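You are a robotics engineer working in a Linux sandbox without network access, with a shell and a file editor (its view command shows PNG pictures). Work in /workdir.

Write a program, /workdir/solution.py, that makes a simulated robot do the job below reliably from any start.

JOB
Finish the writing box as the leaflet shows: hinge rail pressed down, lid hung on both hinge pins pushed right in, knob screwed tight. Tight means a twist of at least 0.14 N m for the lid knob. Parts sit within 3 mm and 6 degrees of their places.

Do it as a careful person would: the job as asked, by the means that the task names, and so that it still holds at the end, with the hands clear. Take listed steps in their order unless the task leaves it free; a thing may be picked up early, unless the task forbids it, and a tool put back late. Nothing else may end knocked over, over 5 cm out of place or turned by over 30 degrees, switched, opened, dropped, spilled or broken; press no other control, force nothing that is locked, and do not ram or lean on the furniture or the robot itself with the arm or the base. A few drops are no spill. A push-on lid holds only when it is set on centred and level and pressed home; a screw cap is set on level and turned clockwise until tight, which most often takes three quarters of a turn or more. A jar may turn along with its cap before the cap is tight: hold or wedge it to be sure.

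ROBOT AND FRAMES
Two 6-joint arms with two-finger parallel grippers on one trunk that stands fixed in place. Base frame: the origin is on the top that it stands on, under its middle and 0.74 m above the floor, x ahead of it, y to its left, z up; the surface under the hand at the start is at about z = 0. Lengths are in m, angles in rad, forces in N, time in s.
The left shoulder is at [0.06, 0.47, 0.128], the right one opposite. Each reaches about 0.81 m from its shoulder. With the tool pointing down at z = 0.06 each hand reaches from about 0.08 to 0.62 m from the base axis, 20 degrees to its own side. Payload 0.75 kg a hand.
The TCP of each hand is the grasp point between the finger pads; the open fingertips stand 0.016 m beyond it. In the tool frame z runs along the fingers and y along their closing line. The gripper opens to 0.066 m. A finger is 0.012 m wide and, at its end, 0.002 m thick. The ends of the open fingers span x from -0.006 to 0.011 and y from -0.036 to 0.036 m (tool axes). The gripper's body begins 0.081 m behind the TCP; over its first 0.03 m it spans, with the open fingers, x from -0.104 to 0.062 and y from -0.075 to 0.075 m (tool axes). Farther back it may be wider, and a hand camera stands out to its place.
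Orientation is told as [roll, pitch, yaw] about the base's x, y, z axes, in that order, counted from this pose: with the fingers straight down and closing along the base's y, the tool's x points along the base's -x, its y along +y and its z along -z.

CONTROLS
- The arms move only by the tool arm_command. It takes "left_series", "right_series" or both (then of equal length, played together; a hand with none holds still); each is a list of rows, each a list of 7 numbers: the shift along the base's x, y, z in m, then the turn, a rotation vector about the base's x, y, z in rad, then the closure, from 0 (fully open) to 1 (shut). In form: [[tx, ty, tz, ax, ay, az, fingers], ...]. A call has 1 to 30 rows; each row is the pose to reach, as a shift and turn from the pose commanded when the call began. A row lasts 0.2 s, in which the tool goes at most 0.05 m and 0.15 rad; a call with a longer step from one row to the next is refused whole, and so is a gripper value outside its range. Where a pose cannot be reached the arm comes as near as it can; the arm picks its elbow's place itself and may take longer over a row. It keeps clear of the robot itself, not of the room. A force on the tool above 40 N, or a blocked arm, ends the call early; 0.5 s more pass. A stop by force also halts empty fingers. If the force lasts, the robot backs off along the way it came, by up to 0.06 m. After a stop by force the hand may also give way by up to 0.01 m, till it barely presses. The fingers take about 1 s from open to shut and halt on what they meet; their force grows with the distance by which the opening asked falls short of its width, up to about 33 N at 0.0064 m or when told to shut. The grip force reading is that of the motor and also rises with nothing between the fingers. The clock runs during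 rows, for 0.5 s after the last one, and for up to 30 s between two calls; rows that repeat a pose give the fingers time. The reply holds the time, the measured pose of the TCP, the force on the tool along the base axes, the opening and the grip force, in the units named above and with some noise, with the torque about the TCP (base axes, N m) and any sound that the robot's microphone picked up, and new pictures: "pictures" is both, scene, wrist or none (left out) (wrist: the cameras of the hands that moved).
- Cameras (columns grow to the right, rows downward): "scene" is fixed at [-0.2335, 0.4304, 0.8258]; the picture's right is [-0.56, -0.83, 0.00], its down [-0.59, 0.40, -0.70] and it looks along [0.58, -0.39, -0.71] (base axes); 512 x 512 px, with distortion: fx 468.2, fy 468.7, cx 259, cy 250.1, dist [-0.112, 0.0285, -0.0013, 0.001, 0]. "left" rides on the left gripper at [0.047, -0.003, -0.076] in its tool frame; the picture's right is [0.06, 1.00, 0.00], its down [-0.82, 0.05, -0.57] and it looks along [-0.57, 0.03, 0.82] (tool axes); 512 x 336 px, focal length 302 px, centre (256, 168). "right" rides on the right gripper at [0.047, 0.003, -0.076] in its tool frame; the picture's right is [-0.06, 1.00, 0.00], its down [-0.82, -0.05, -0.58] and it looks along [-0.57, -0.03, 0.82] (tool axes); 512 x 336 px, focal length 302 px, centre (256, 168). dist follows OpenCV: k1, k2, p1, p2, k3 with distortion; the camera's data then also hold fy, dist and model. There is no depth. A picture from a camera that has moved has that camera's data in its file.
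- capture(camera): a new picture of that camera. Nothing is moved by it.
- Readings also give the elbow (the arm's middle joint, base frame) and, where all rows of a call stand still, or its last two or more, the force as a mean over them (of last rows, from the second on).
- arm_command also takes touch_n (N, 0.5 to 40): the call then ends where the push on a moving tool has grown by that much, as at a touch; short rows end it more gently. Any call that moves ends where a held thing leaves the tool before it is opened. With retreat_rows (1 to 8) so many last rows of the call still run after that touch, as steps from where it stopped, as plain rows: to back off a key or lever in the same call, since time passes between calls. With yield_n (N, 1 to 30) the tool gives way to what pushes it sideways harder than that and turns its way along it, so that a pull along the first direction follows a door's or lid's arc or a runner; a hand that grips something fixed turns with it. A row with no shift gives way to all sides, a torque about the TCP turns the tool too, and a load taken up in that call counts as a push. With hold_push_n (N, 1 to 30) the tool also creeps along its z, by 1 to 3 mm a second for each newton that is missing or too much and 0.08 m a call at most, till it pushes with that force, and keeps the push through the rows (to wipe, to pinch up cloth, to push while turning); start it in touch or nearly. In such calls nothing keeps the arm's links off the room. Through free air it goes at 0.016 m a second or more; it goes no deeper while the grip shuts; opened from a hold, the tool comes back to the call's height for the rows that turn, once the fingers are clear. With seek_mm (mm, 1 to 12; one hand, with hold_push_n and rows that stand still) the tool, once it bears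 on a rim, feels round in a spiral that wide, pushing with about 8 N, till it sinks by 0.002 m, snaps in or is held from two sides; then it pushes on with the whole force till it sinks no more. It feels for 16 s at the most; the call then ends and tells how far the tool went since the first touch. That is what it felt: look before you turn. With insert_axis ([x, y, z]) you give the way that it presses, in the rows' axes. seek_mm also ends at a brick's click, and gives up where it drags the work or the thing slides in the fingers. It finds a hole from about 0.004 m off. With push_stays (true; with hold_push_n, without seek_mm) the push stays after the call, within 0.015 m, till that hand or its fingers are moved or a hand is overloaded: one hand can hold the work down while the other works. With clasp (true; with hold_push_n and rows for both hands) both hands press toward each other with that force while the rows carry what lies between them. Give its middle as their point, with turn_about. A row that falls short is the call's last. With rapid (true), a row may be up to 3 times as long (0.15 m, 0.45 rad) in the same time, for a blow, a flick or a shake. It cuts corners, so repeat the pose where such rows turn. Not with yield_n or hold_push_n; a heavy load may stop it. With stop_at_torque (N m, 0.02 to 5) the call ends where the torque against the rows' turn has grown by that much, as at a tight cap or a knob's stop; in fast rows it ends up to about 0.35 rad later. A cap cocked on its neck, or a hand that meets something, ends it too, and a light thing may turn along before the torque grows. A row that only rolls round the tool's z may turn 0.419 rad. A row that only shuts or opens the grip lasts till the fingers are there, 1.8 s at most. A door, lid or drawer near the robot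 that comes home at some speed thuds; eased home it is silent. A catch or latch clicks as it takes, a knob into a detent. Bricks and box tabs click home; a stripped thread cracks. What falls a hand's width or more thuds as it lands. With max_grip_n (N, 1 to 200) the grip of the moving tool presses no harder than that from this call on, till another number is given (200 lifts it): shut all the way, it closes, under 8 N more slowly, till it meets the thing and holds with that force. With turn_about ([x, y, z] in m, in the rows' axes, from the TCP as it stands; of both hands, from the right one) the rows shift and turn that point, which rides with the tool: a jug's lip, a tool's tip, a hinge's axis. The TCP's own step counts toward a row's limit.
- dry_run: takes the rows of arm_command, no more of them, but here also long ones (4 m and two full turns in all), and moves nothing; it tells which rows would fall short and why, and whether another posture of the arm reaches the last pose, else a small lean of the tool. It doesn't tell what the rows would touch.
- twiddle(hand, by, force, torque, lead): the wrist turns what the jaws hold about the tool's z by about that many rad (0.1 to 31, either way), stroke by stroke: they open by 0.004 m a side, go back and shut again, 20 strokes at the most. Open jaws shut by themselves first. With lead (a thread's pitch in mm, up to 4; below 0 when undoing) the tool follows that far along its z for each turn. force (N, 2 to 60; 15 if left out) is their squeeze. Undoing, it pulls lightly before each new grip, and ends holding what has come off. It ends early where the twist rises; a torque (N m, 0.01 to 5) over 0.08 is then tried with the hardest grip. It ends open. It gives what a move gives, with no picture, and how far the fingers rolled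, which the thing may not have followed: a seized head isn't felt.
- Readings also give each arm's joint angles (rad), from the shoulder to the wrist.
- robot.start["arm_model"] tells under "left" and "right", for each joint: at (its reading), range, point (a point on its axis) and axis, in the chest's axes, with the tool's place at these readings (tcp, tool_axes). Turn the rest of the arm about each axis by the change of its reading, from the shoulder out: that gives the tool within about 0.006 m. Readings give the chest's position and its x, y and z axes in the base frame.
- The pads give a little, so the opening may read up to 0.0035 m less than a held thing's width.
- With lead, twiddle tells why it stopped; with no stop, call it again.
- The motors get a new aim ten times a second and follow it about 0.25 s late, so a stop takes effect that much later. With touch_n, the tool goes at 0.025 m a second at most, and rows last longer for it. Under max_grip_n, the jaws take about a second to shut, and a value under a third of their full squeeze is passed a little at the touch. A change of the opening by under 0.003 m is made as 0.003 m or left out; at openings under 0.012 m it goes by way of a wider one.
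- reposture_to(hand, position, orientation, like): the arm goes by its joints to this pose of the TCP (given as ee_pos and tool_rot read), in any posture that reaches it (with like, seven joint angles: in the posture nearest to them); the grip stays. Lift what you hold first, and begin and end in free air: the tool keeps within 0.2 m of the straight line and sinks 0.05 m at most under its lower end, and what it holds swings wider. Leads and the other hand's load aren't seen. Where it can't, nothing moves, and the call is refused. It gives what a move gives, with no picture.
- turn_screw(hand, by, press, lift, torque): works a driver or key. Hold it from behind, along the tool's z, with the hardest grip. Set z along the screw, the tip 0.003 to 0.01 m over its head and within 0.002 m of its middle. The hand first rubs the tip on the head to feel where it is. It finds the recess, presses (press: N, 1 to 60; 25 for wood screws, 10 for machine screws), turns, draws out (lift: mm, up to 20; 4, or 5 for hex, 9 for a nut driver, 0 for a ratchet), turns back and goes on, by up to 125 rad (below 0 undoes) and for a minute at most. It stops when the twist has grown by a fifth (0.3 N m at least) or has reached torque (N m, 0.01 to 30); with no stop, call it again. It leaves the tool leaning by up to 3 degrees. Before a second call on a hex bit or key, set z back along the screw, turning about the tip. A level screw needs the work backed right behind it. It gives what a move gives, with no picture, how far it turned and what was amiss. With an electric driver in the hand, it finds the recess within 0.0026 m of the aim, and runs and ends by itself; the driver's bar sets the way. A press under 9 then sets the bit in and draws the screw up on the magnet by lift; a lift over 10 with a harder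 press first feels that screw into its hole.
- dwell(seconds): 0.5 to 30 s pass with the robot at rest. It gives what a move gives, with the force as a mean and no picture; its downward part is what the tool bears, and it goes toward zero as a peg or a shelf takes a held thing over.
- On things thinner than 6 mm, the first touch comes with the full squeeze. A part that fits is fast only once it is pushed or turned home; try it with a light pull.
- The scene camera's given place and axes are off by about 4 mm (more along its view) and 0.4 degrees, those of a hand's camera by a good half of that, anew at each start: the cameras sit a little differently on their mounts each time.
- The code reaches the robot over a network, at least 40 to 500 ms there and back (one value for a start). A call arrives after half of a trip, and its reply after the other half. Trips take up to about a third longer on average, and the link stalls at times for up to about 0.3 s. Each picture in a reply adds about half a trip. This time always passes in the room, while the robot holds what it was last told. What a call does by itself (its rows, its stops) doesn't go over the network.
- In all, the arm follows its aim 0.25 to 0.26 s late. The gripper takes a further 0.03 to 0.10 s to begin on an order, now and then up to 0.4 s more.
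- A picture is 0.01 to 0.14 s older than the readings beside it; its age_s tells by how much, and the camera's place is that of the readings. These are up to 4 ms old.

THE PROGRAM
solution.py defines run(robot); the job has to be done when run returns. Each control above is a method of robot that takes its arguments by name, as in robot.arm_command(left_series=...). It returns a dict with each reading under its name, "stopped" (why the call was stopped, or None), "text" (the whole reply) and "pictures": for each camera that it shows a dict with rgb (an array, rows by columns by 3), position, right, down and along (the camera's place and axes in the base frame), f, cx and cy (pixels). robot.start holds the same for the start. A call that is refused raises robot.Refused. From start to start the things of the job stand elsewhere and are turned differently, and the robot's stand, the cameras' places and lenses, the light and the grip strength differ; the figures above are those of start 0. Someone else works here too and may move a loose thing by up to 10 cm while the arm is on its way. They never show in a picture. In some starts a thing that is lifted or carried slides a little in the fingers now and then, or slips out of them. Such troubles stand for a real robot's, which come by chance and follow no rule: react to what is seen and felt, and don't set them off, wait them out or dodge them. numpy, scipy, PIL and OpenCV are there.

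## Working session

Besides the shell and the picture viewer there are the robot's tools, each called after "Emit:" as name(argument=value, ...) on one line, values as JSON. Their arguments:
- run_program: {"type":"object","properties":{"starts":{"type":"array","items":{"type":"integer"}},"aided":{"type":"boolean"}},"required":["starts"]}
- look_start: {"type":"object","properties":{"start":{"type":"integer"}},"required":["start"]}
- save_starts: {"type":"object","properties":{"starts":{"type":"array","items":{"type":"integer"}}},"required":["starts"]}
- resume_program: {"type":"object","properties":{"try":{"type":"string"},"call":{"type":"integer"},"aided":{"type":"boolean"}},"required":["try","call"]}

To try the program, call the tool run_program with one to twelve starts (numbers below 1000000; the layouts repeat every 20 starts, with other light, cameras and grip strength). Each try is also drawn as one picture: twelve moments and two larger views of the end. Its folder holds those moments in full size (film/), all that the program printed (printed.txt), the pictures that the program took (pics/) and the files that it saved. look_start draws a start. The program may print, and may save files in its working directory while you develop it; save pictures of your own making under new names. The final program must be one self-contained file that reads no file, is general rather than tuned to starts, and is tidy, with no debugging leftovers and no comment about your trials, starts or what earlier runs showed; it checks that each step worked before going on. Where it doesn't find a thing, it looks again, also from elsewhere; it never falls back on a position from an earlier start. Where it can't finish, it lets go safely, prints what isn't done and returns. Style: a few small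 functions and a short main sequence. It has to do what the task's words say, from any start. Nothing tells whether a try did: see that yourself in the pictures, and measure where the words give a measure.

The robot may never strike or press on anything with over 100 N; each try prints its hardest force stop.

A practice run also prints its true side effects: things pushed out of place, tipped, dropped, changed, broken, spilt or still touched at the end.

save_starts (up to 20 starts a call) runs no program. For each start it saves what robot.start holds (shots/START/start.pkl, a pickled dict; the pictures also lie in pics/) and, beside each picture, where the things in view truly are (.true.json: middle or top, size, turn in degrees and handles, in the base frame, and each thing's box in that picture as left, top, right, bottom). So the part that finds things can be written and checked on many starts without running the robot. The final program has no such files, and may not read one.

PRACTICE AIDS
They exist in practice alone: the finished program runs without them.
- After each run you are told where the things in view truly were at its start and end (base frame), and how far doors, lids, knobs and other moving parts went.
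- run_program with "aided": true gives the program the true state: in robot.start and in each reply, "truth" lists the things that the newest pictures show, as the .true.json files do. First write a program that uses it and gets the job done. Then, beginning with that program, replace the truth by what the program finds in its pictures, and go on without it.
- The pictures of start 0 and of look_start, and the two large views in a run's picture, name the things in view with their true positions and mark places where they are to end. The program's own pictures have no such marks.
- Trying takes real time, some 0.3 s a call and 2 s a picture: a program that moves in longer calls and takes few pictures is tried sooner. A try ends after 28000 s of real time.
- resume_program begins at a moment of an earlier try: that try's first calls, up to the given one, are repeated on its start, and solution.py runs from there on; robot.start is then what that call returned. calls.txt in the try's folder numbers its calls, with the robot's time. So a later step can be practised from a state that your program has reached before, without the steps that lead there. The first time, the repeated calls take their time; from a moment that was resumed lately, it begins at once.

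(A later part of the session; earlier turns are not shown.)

View /tmp/a.png

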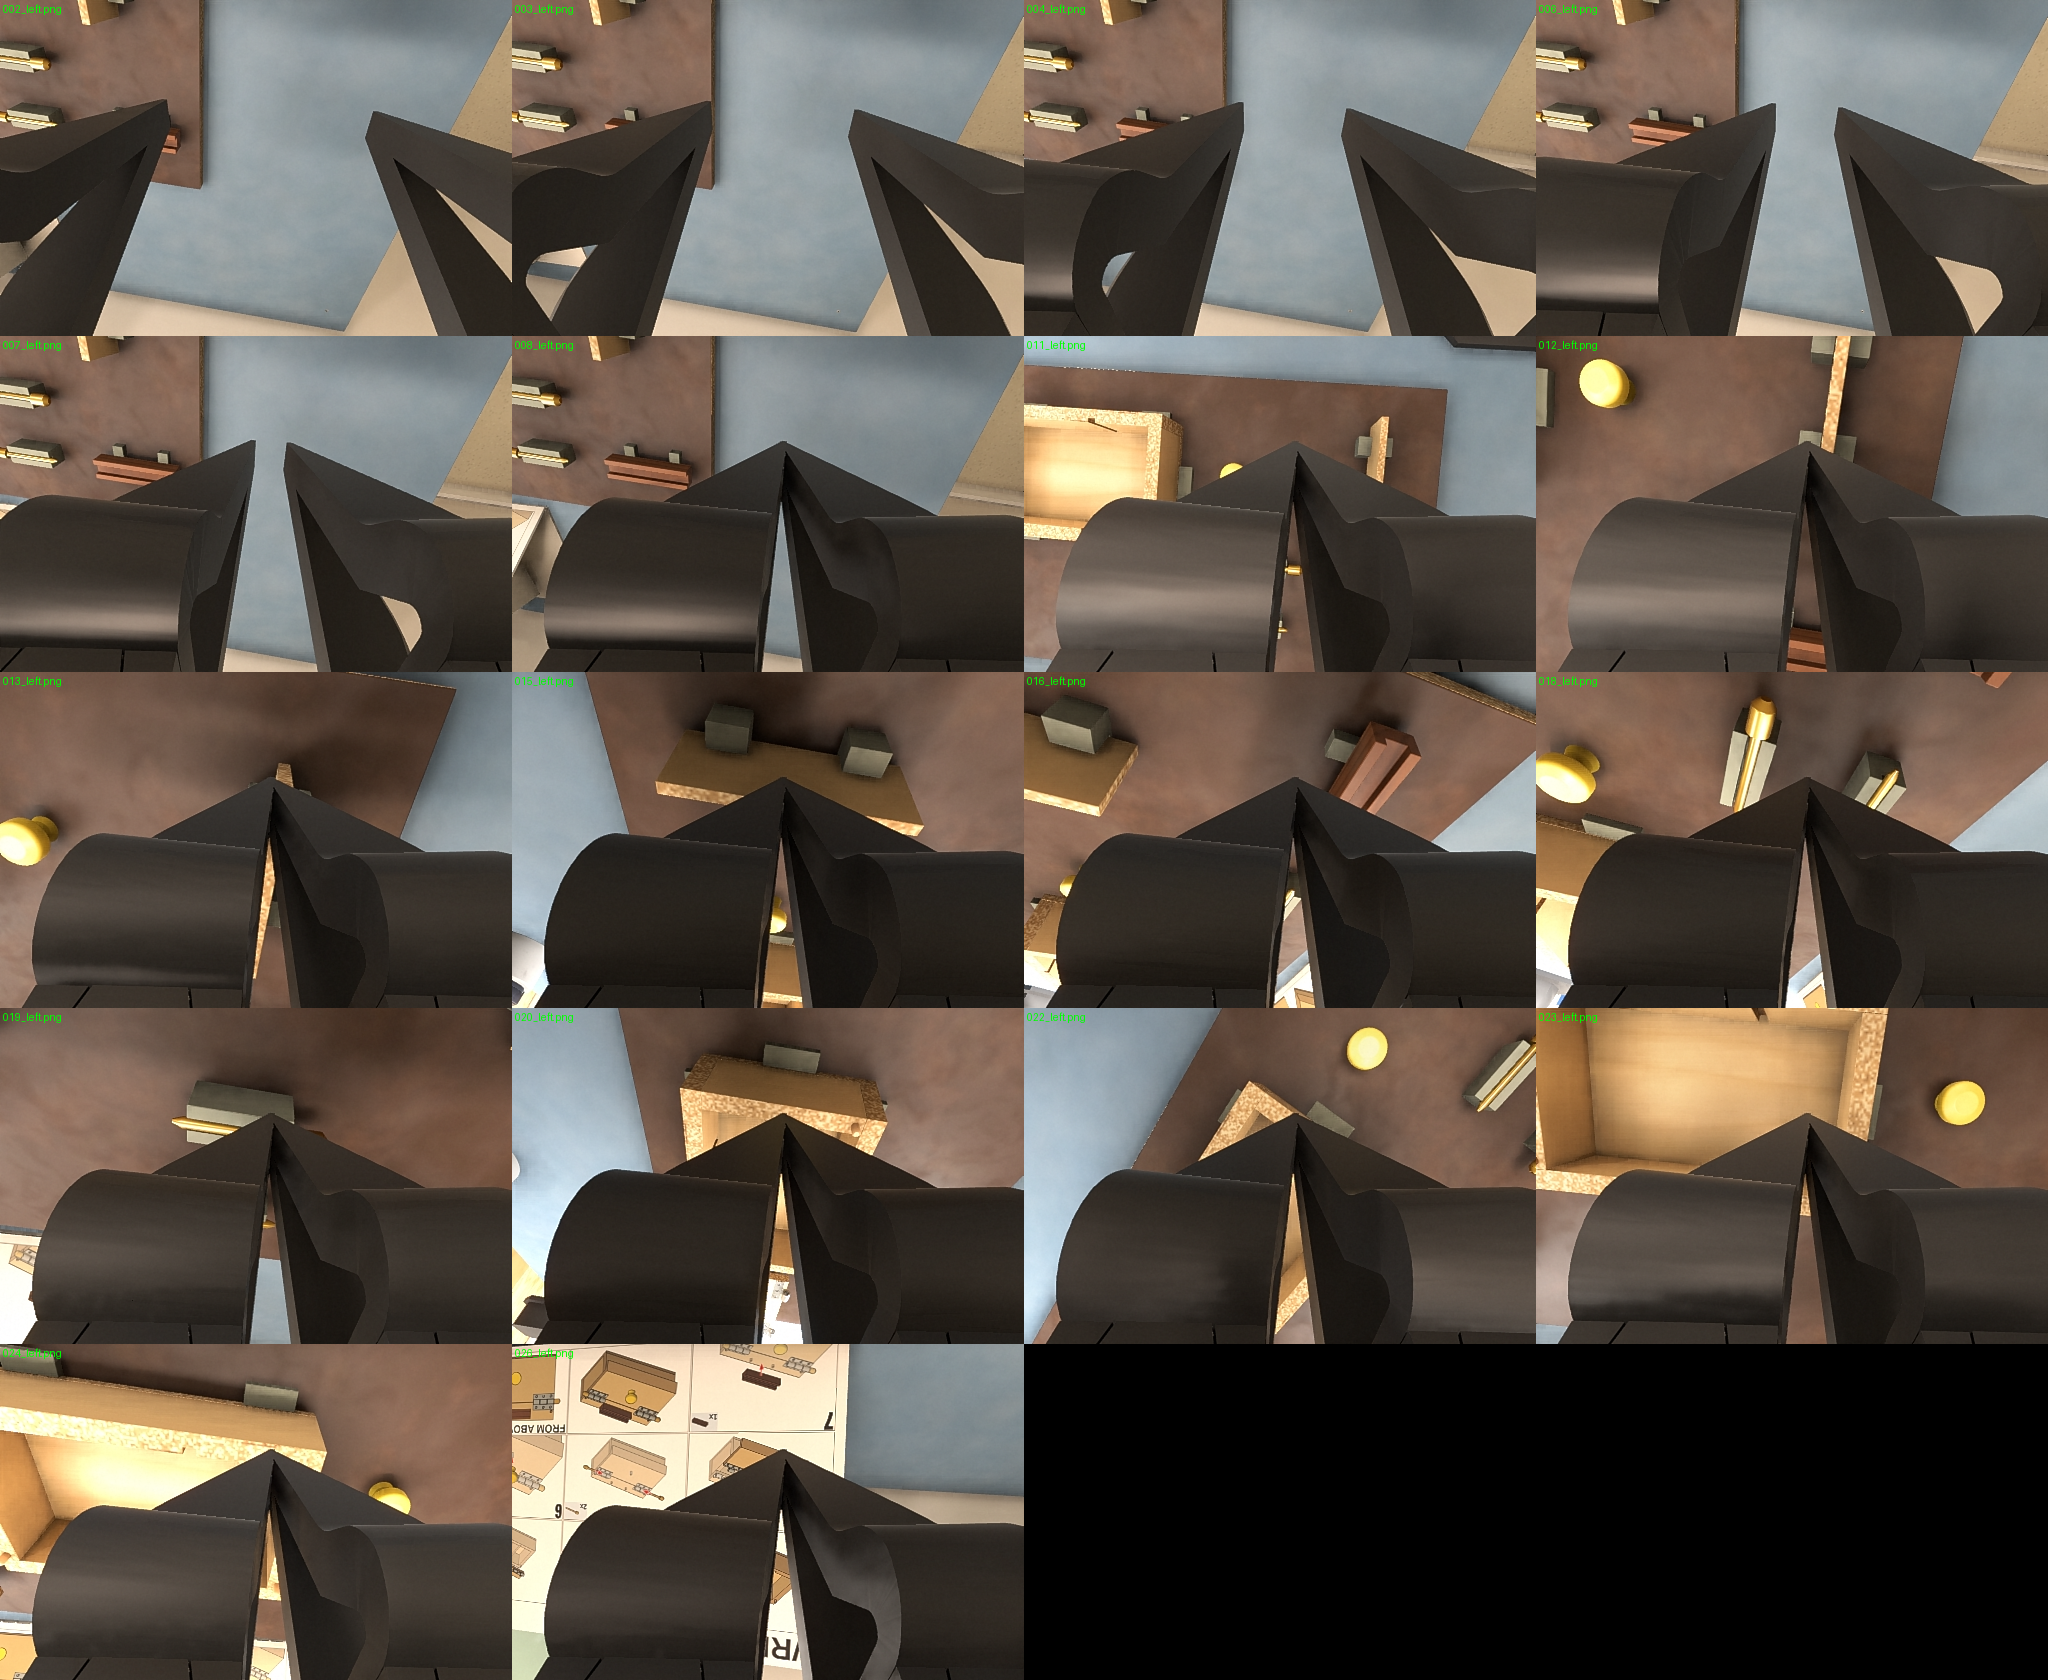

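View /tmp/b.png

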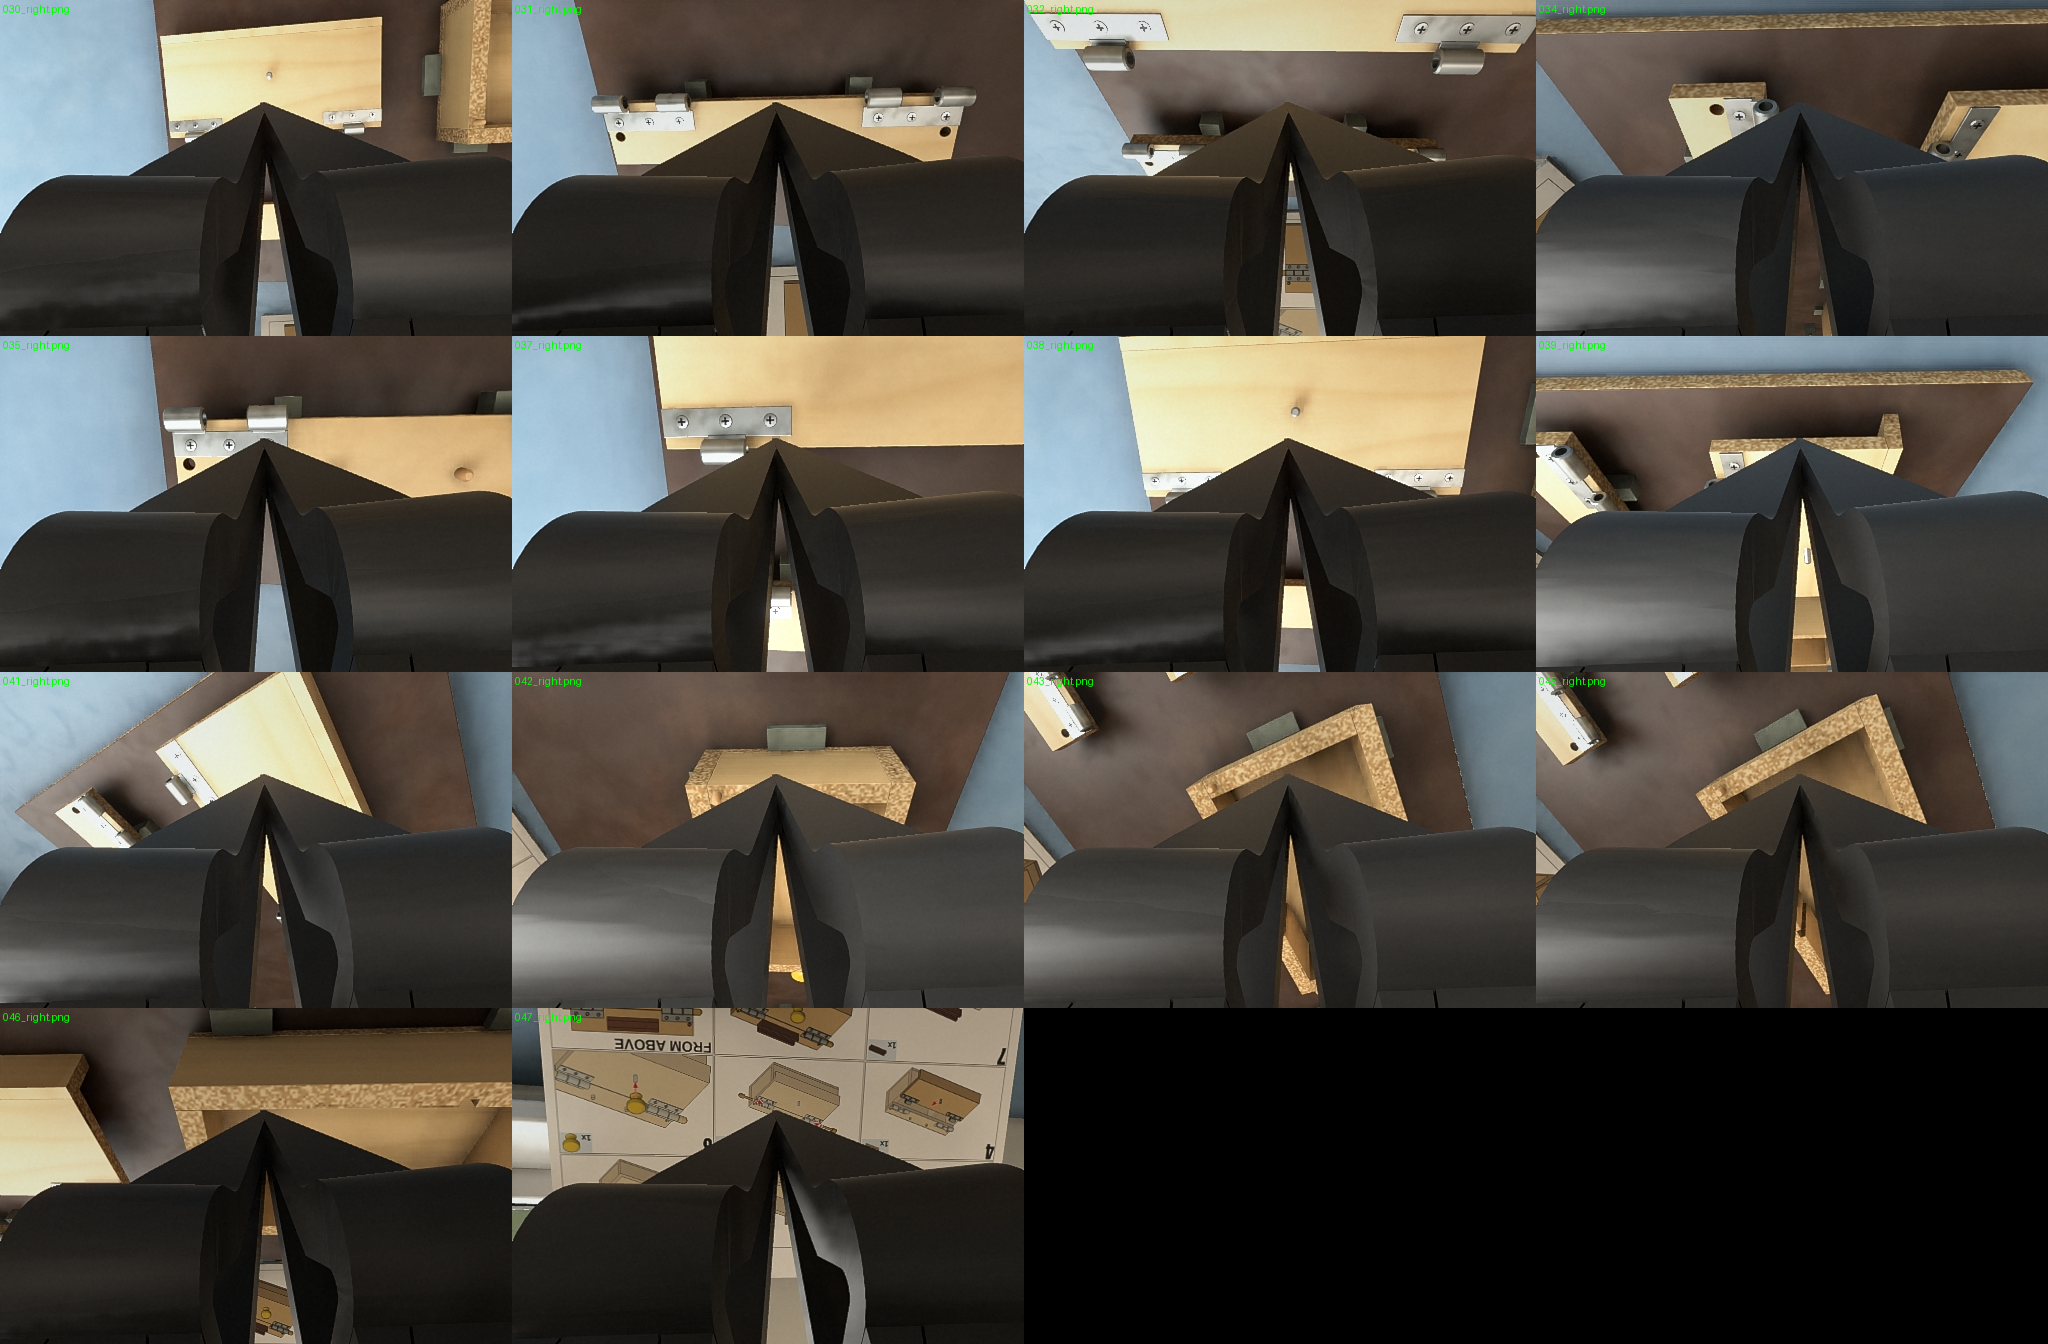

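```bash
cd /workdir; cat > dev/zoom.py <<'EOF'
import sys, cv2, numpy as np
def zoom(im, x0, y0, x1, y1, sc, gamma=1.0, step=20):
    c = cv2.resize(im[y0:y1, x0:x1], None, fx=sc, fy=sc, interpolation=cv2.INTER_CUBIC)
    c = (255 * (c / 255.) ** gamma).astype(np.uint8)
    for x in range((x0 + step - 1) // step * step, x1, step):
        for y in range((y0 + step - 1) // step * step, y1, step):
            cv2.circle(c, (int((x - x0 + .5) * sc), int((y - y0 + .5) * sc)), 1, (0, 255, 0), -1)
        cv2.putText(c, str(x), (int((x - x0 + .5) * sc) - 10, 10), 0, .35, (0, 0, 255))
    for y in range((y0 + step - 1) // step * step, y1, step):
        cv2.putText(c, str(y), (0, int((y - y0 + .5) * sc) + 4), 0, .35, (0, 0, 255))
    return c
if __name__ == '__main__':
    a = sys.argv; out = a[1]; x0, y0, x1, y1 = map(int, a[2:6]); sc = float(a[6]); g = float(a[7])
    cv2.imwrite(out, np.vstack([zoom(cv2.imread(f), x0, y0, x1, y1, sc, g) for f in a[8:]]))
EOF
cd runs/004_start9/pics; python3 /workdir/dev/zoom.py /tmp/a.png 0 90 512 336 3 0.55 002_left.png 004_left.png
```

```text
(no output)
```

View /tmp/a.png

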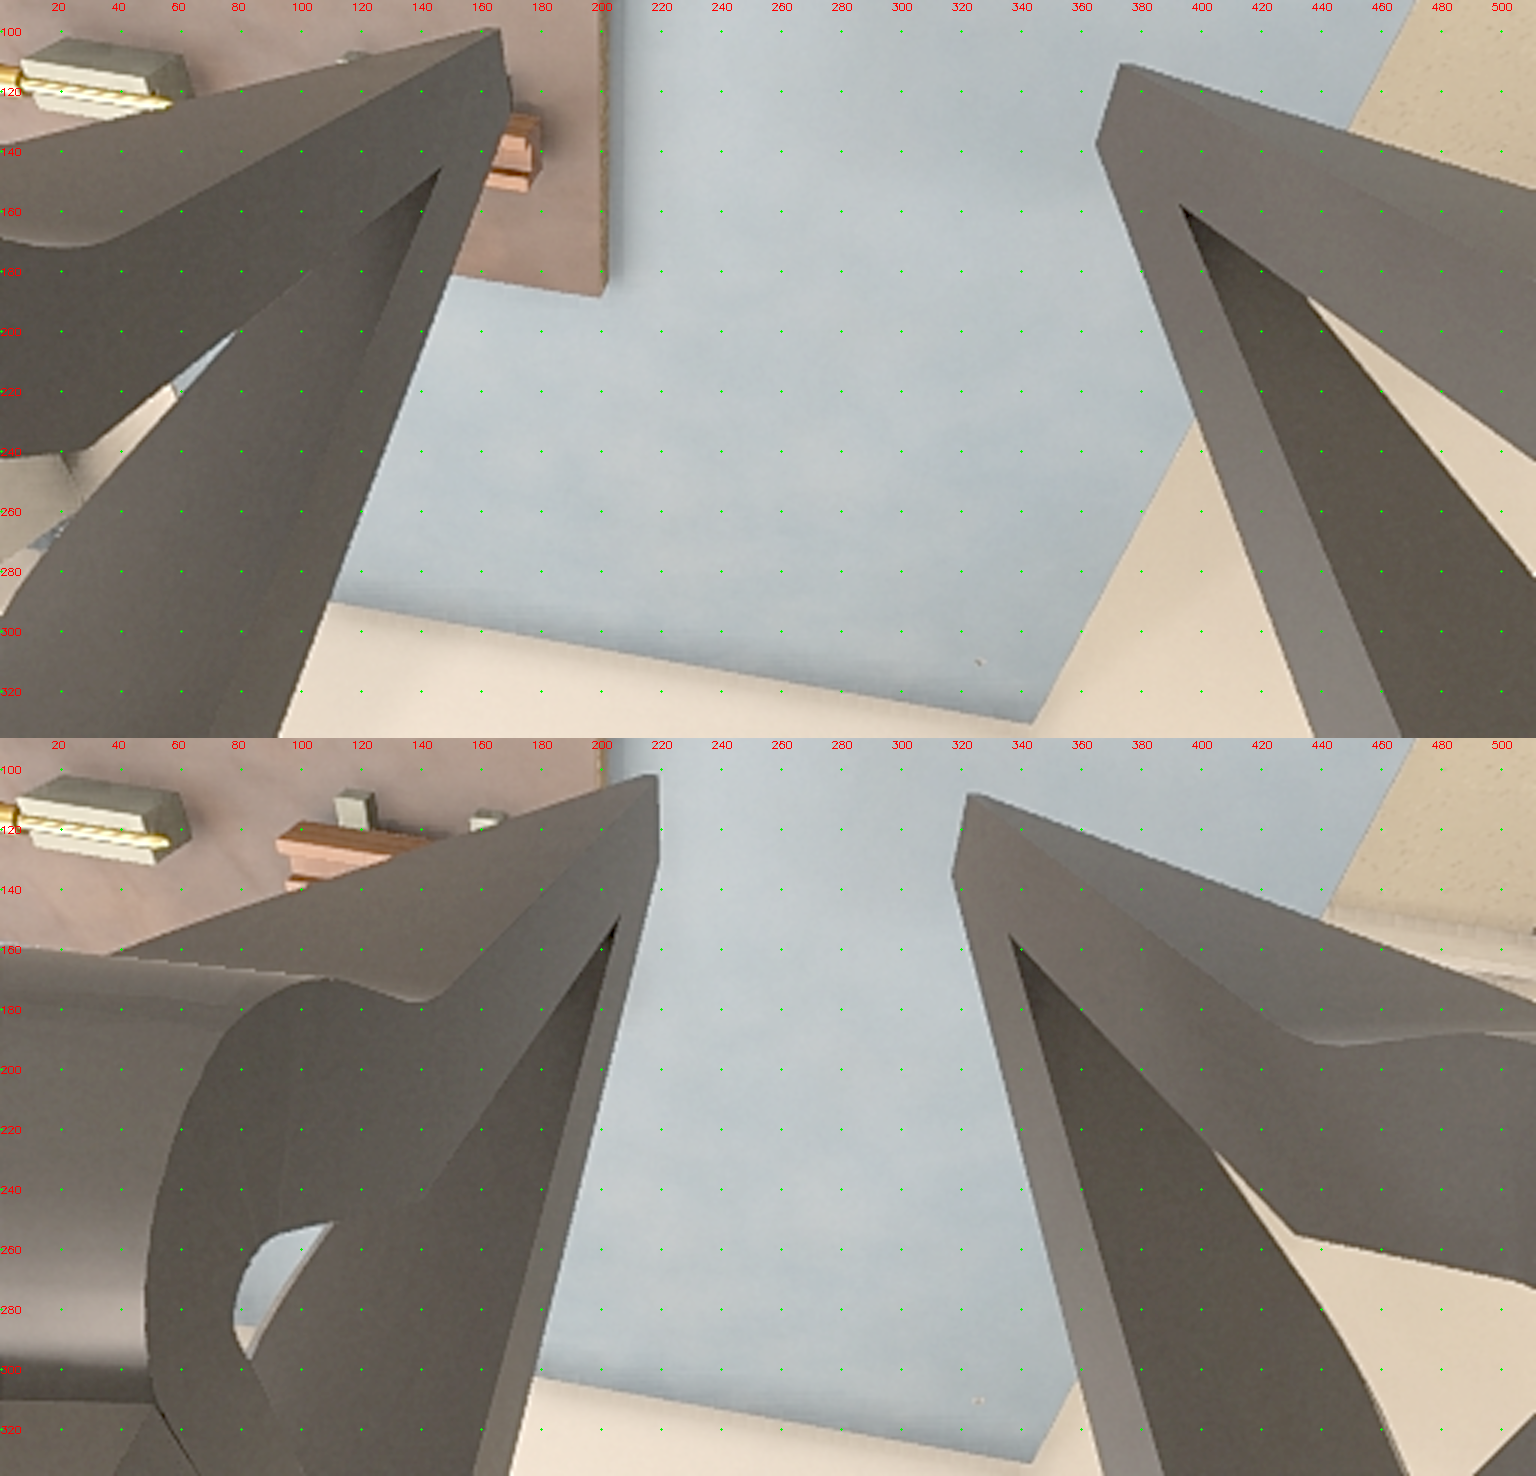

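```bash
cd /workdir; cat > /tmp/t.py <<'EOF'
import pickle, numpy as np
from scipy.spatial.transform import Rotation as Rot
from scipy.optimize import least_squares
np.set_printoptions(precision=2,suppress=True,linewidth=200)
R0=np.diag([-1.,1,-1])
log=pickle.load(open('runs/004_start9/log.pkl','rb'))
d=log[1]; c=d['pictures']['left']; R=Rot.from_euler('xyz',d['left_tool_rot']).as_matrix()@R0
pc=R.T@(c['position']-d['left_ee_pos'])*1000; Rc=R.T@np.array([c['right'],c['down'],c['along']]).T
print(pc,Rc)
def proj(P,dy=0):
    q=(P-pc-[0,dy,0])@Rc; return q[:2]/q[2]*302.2+[255.5,167.5]
obs={'A':[(373,111),(322.3,108),(165.5,99.5),(218.5,101.7)],'B':[(364.7,137.5),(316.7,135),(170,126),(219.3,129.5)],'C':[(393,157.5),(336,154.5),(146.5,145),(206,148.5)],
 'knee':[None,(440,192),(25,172),(140,177.5)],'k2':[None,(431,255),(28,240),(137,246)]}
for k,o in obs.items():
    def f(x):
        r=[]
        for uv,(s,op) in zip(o,[(1,66),(1,33.1),(-1,66),(-1,33.1)]):
            if uv: r+=list(proj(np.array([x[0],s*(op/2+x[1]),x[2]]),x[3])-uv)
        return r
    s=least_squares(f,[0,0,0,0]); print(k,s.x,s.fun)
# lines: intersect planes through the camera
def plane(a,b,s,op,dy):
    ra=Rc@np.array([(a[0]-255.5)/302.2,(a[1]-167.5)/302.2,1]); rb=Rc@np.array([(b[0]-255.5)/302.2,(b[1]-167.5)/302.2,1])
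    n=np.cross(ra,rb); n/=np.linalg.norm(n); o=pc+[0,dy,0]-np.array([0,s*op/2,0])
    return n*[1,s,1], n@o
L={'far':[((364.7,137.5),(437.5,335),1,66),((316.7,135),(367,335),1,33.1),((170,126),(92.5,335),-1,66),((219.3,129.5),(169.5,335),-1,33.1)],
'outer':[((377,111),(511,153),1,66),((327,108),(511,178),1,33.1),((161,99.5),(0,138),-1,66),((214,101.7),(36,161.5),-1,33.1)]}
for k,l in L.items():
    for dy in (-2,-2.5):
        P=[plane(*a,dy) for a in l]; A=np.array([p[0] for p in P]); b=np.array([p[1] for p in P])
        for z in (16,0,-40,-60):
            x,res,_,_=np.linalg.lstsq(A[:,:2],b-A[:,2]*z); print(k,dy,z,x,res)
print(open('shots/9/start.pkl','rb') and pickle.load(open('shots/9/start.pkl','rb'))['arm_model'])
EOF
python3 /tmp/t.py
```

```text
[ 46.7   -2.41 -76.29] [[ 0.06 -0.82 -0.57]
 [ 1.    0.05  0.03]
 [ 0.   -0.57  0.82]]
A [ 8.28 -0.07 13.3  -4.62] [ 0.11  0.   -0.11  0.07  0.13 -0.45 -0.13  0.39]
B [-1.69 -0.08 13.93 -4.78] [-0.05 -0.21  0.08 -0.32 -0.1   0.66  0.07 -0.14]
C [ 1.88  1.8  -4.08 -4.75] [-0.01  0.3  -0.03  0.32  0.02 -0.11  0.02 -0.49]
knee [ 19.08   5.93 -40.91  -4.77] [-0.01  0.11  0.01 -0.11  0.   -0.  ]
k2 [  9.11   6.64 -44.94  -4.72] [-0.07  1.6   0.   -0.02  0.06 -1.52]
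far -2 16 [12.66 -5.92] [13.55]
far -2 0 [ 7.25 -4.5 ] [14.43]
far -2 -40 [-6.29 -0.93] [16.77]
far -2 -60 [-13.06   0.85] [18.01]
far -2.5 16 [10.2  -4.91] [9.02]
far -2.5 0 [ 4.79 -3.48] [9.75]
far -2.5 -40 [-8.75  0.09] [11.69]
far -2.5 -60 [-15.51   1.87] [12.72]
outer -2 16 [10.66 -9.21] [1.88]
outer -2 0 [14.18 -3.14] [1.79]
outer -2 -40 [22.96 12.04] [1.58]
outer -2 -60 [27.35 19.63] [1.48]
outer -2.5 16 [10.09 -7.36] [1.34]
outer -2.5 0 [13.6  -1.29] [1.26]
outer -2.5 -40 [22.39 13.89] [1.09]
outer -2.5 -60 [26.78 21.48] [1.]
{'left': {'at': [0.49777, -0.3255, 0.0, 1.65597, 0.0014, 1.82335, 0.4962], 'range': [[-3.05433, 3.05433], [-1.81514, 1.22173], [0.0, 0.0], [0.03491, 3.10669], [-3.05433, 3.05433], [-1.8326, 2.19911], [-3.05433, 3.05433]], 'point': [[0.06, 0.47, -0.048], [0.06, 0.47, 0.0], [0.06, 0.47, 0.0], [0.0253, 0.4889, 0.3033], [0.196, 0.3961, 0.3509], [0.2813, 0.3498, 0.3747], [0.2801, 0.3502, 0.27]], 'axis': [[0.0, 0.0, -1.0], [0.4774, 0.8787, 0.0], [0.0, 0.0, 0.0], [0.4774, 0.8787, 0.0], [-0.8534, 0.4637, -0.238], [0.4777, 0.8785, -0.0014], [0.0114, -0.0046, 0.9999]], 'slides': [False, False, False, False, False, False, False], 'tcp': [0.2791, 0.3507, 0.175], 'tool_axes': [[-0.9999, 0.0011, 0.0106], [0.0012, 1.0, 0.0046], [-0.0106, 0.0046, -0.9999]]}, 'right': {'at': [0.0007, -0.06597, 0.0, 1.73154, 0.00175, 1.49138, 0.00122], 'range': [[-3.05433, 3.05433], [-1.81514, 1.22173], [0.0, 0.0], [0.03491, 3.10669], [-3.05433, 3.05433], [-1.8326, 2.19911], [-3.05433, 3.05433]], 'point': [[0.06, -0.47, -0.048], [0.06, -0.47, 0.0], [0.06, -0.47, 0.0], [0.0997, -0.47, 0.3033], [0.2988, -0.4698, 0.2844], [0.3983, -0.4698, 0.2749], [0.3967, -0.4696, 0.1702]], 'axis': [[0.0, 0.0, 1.0], [-0.0007, 1.0, 0.0], [0.0, 0.0, 0.0], [-0.0007, 1.0, 0.0], [0.9955, 0.0007, -0.0946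], [-0.0005, 1.0, 0.0017], [-0.0153, 0.0017, -0.9999]], 'slides': [False, False, False, False, False, False, False], 'tcp': [0.3953, -0.4694, 0.0752], 'tool_axes': [[-0.9999, 0.0014, 0.0145], [0.0014, 1.0, 0.0017], [-0.0145, 0.0017, -0.9999]]}}
```

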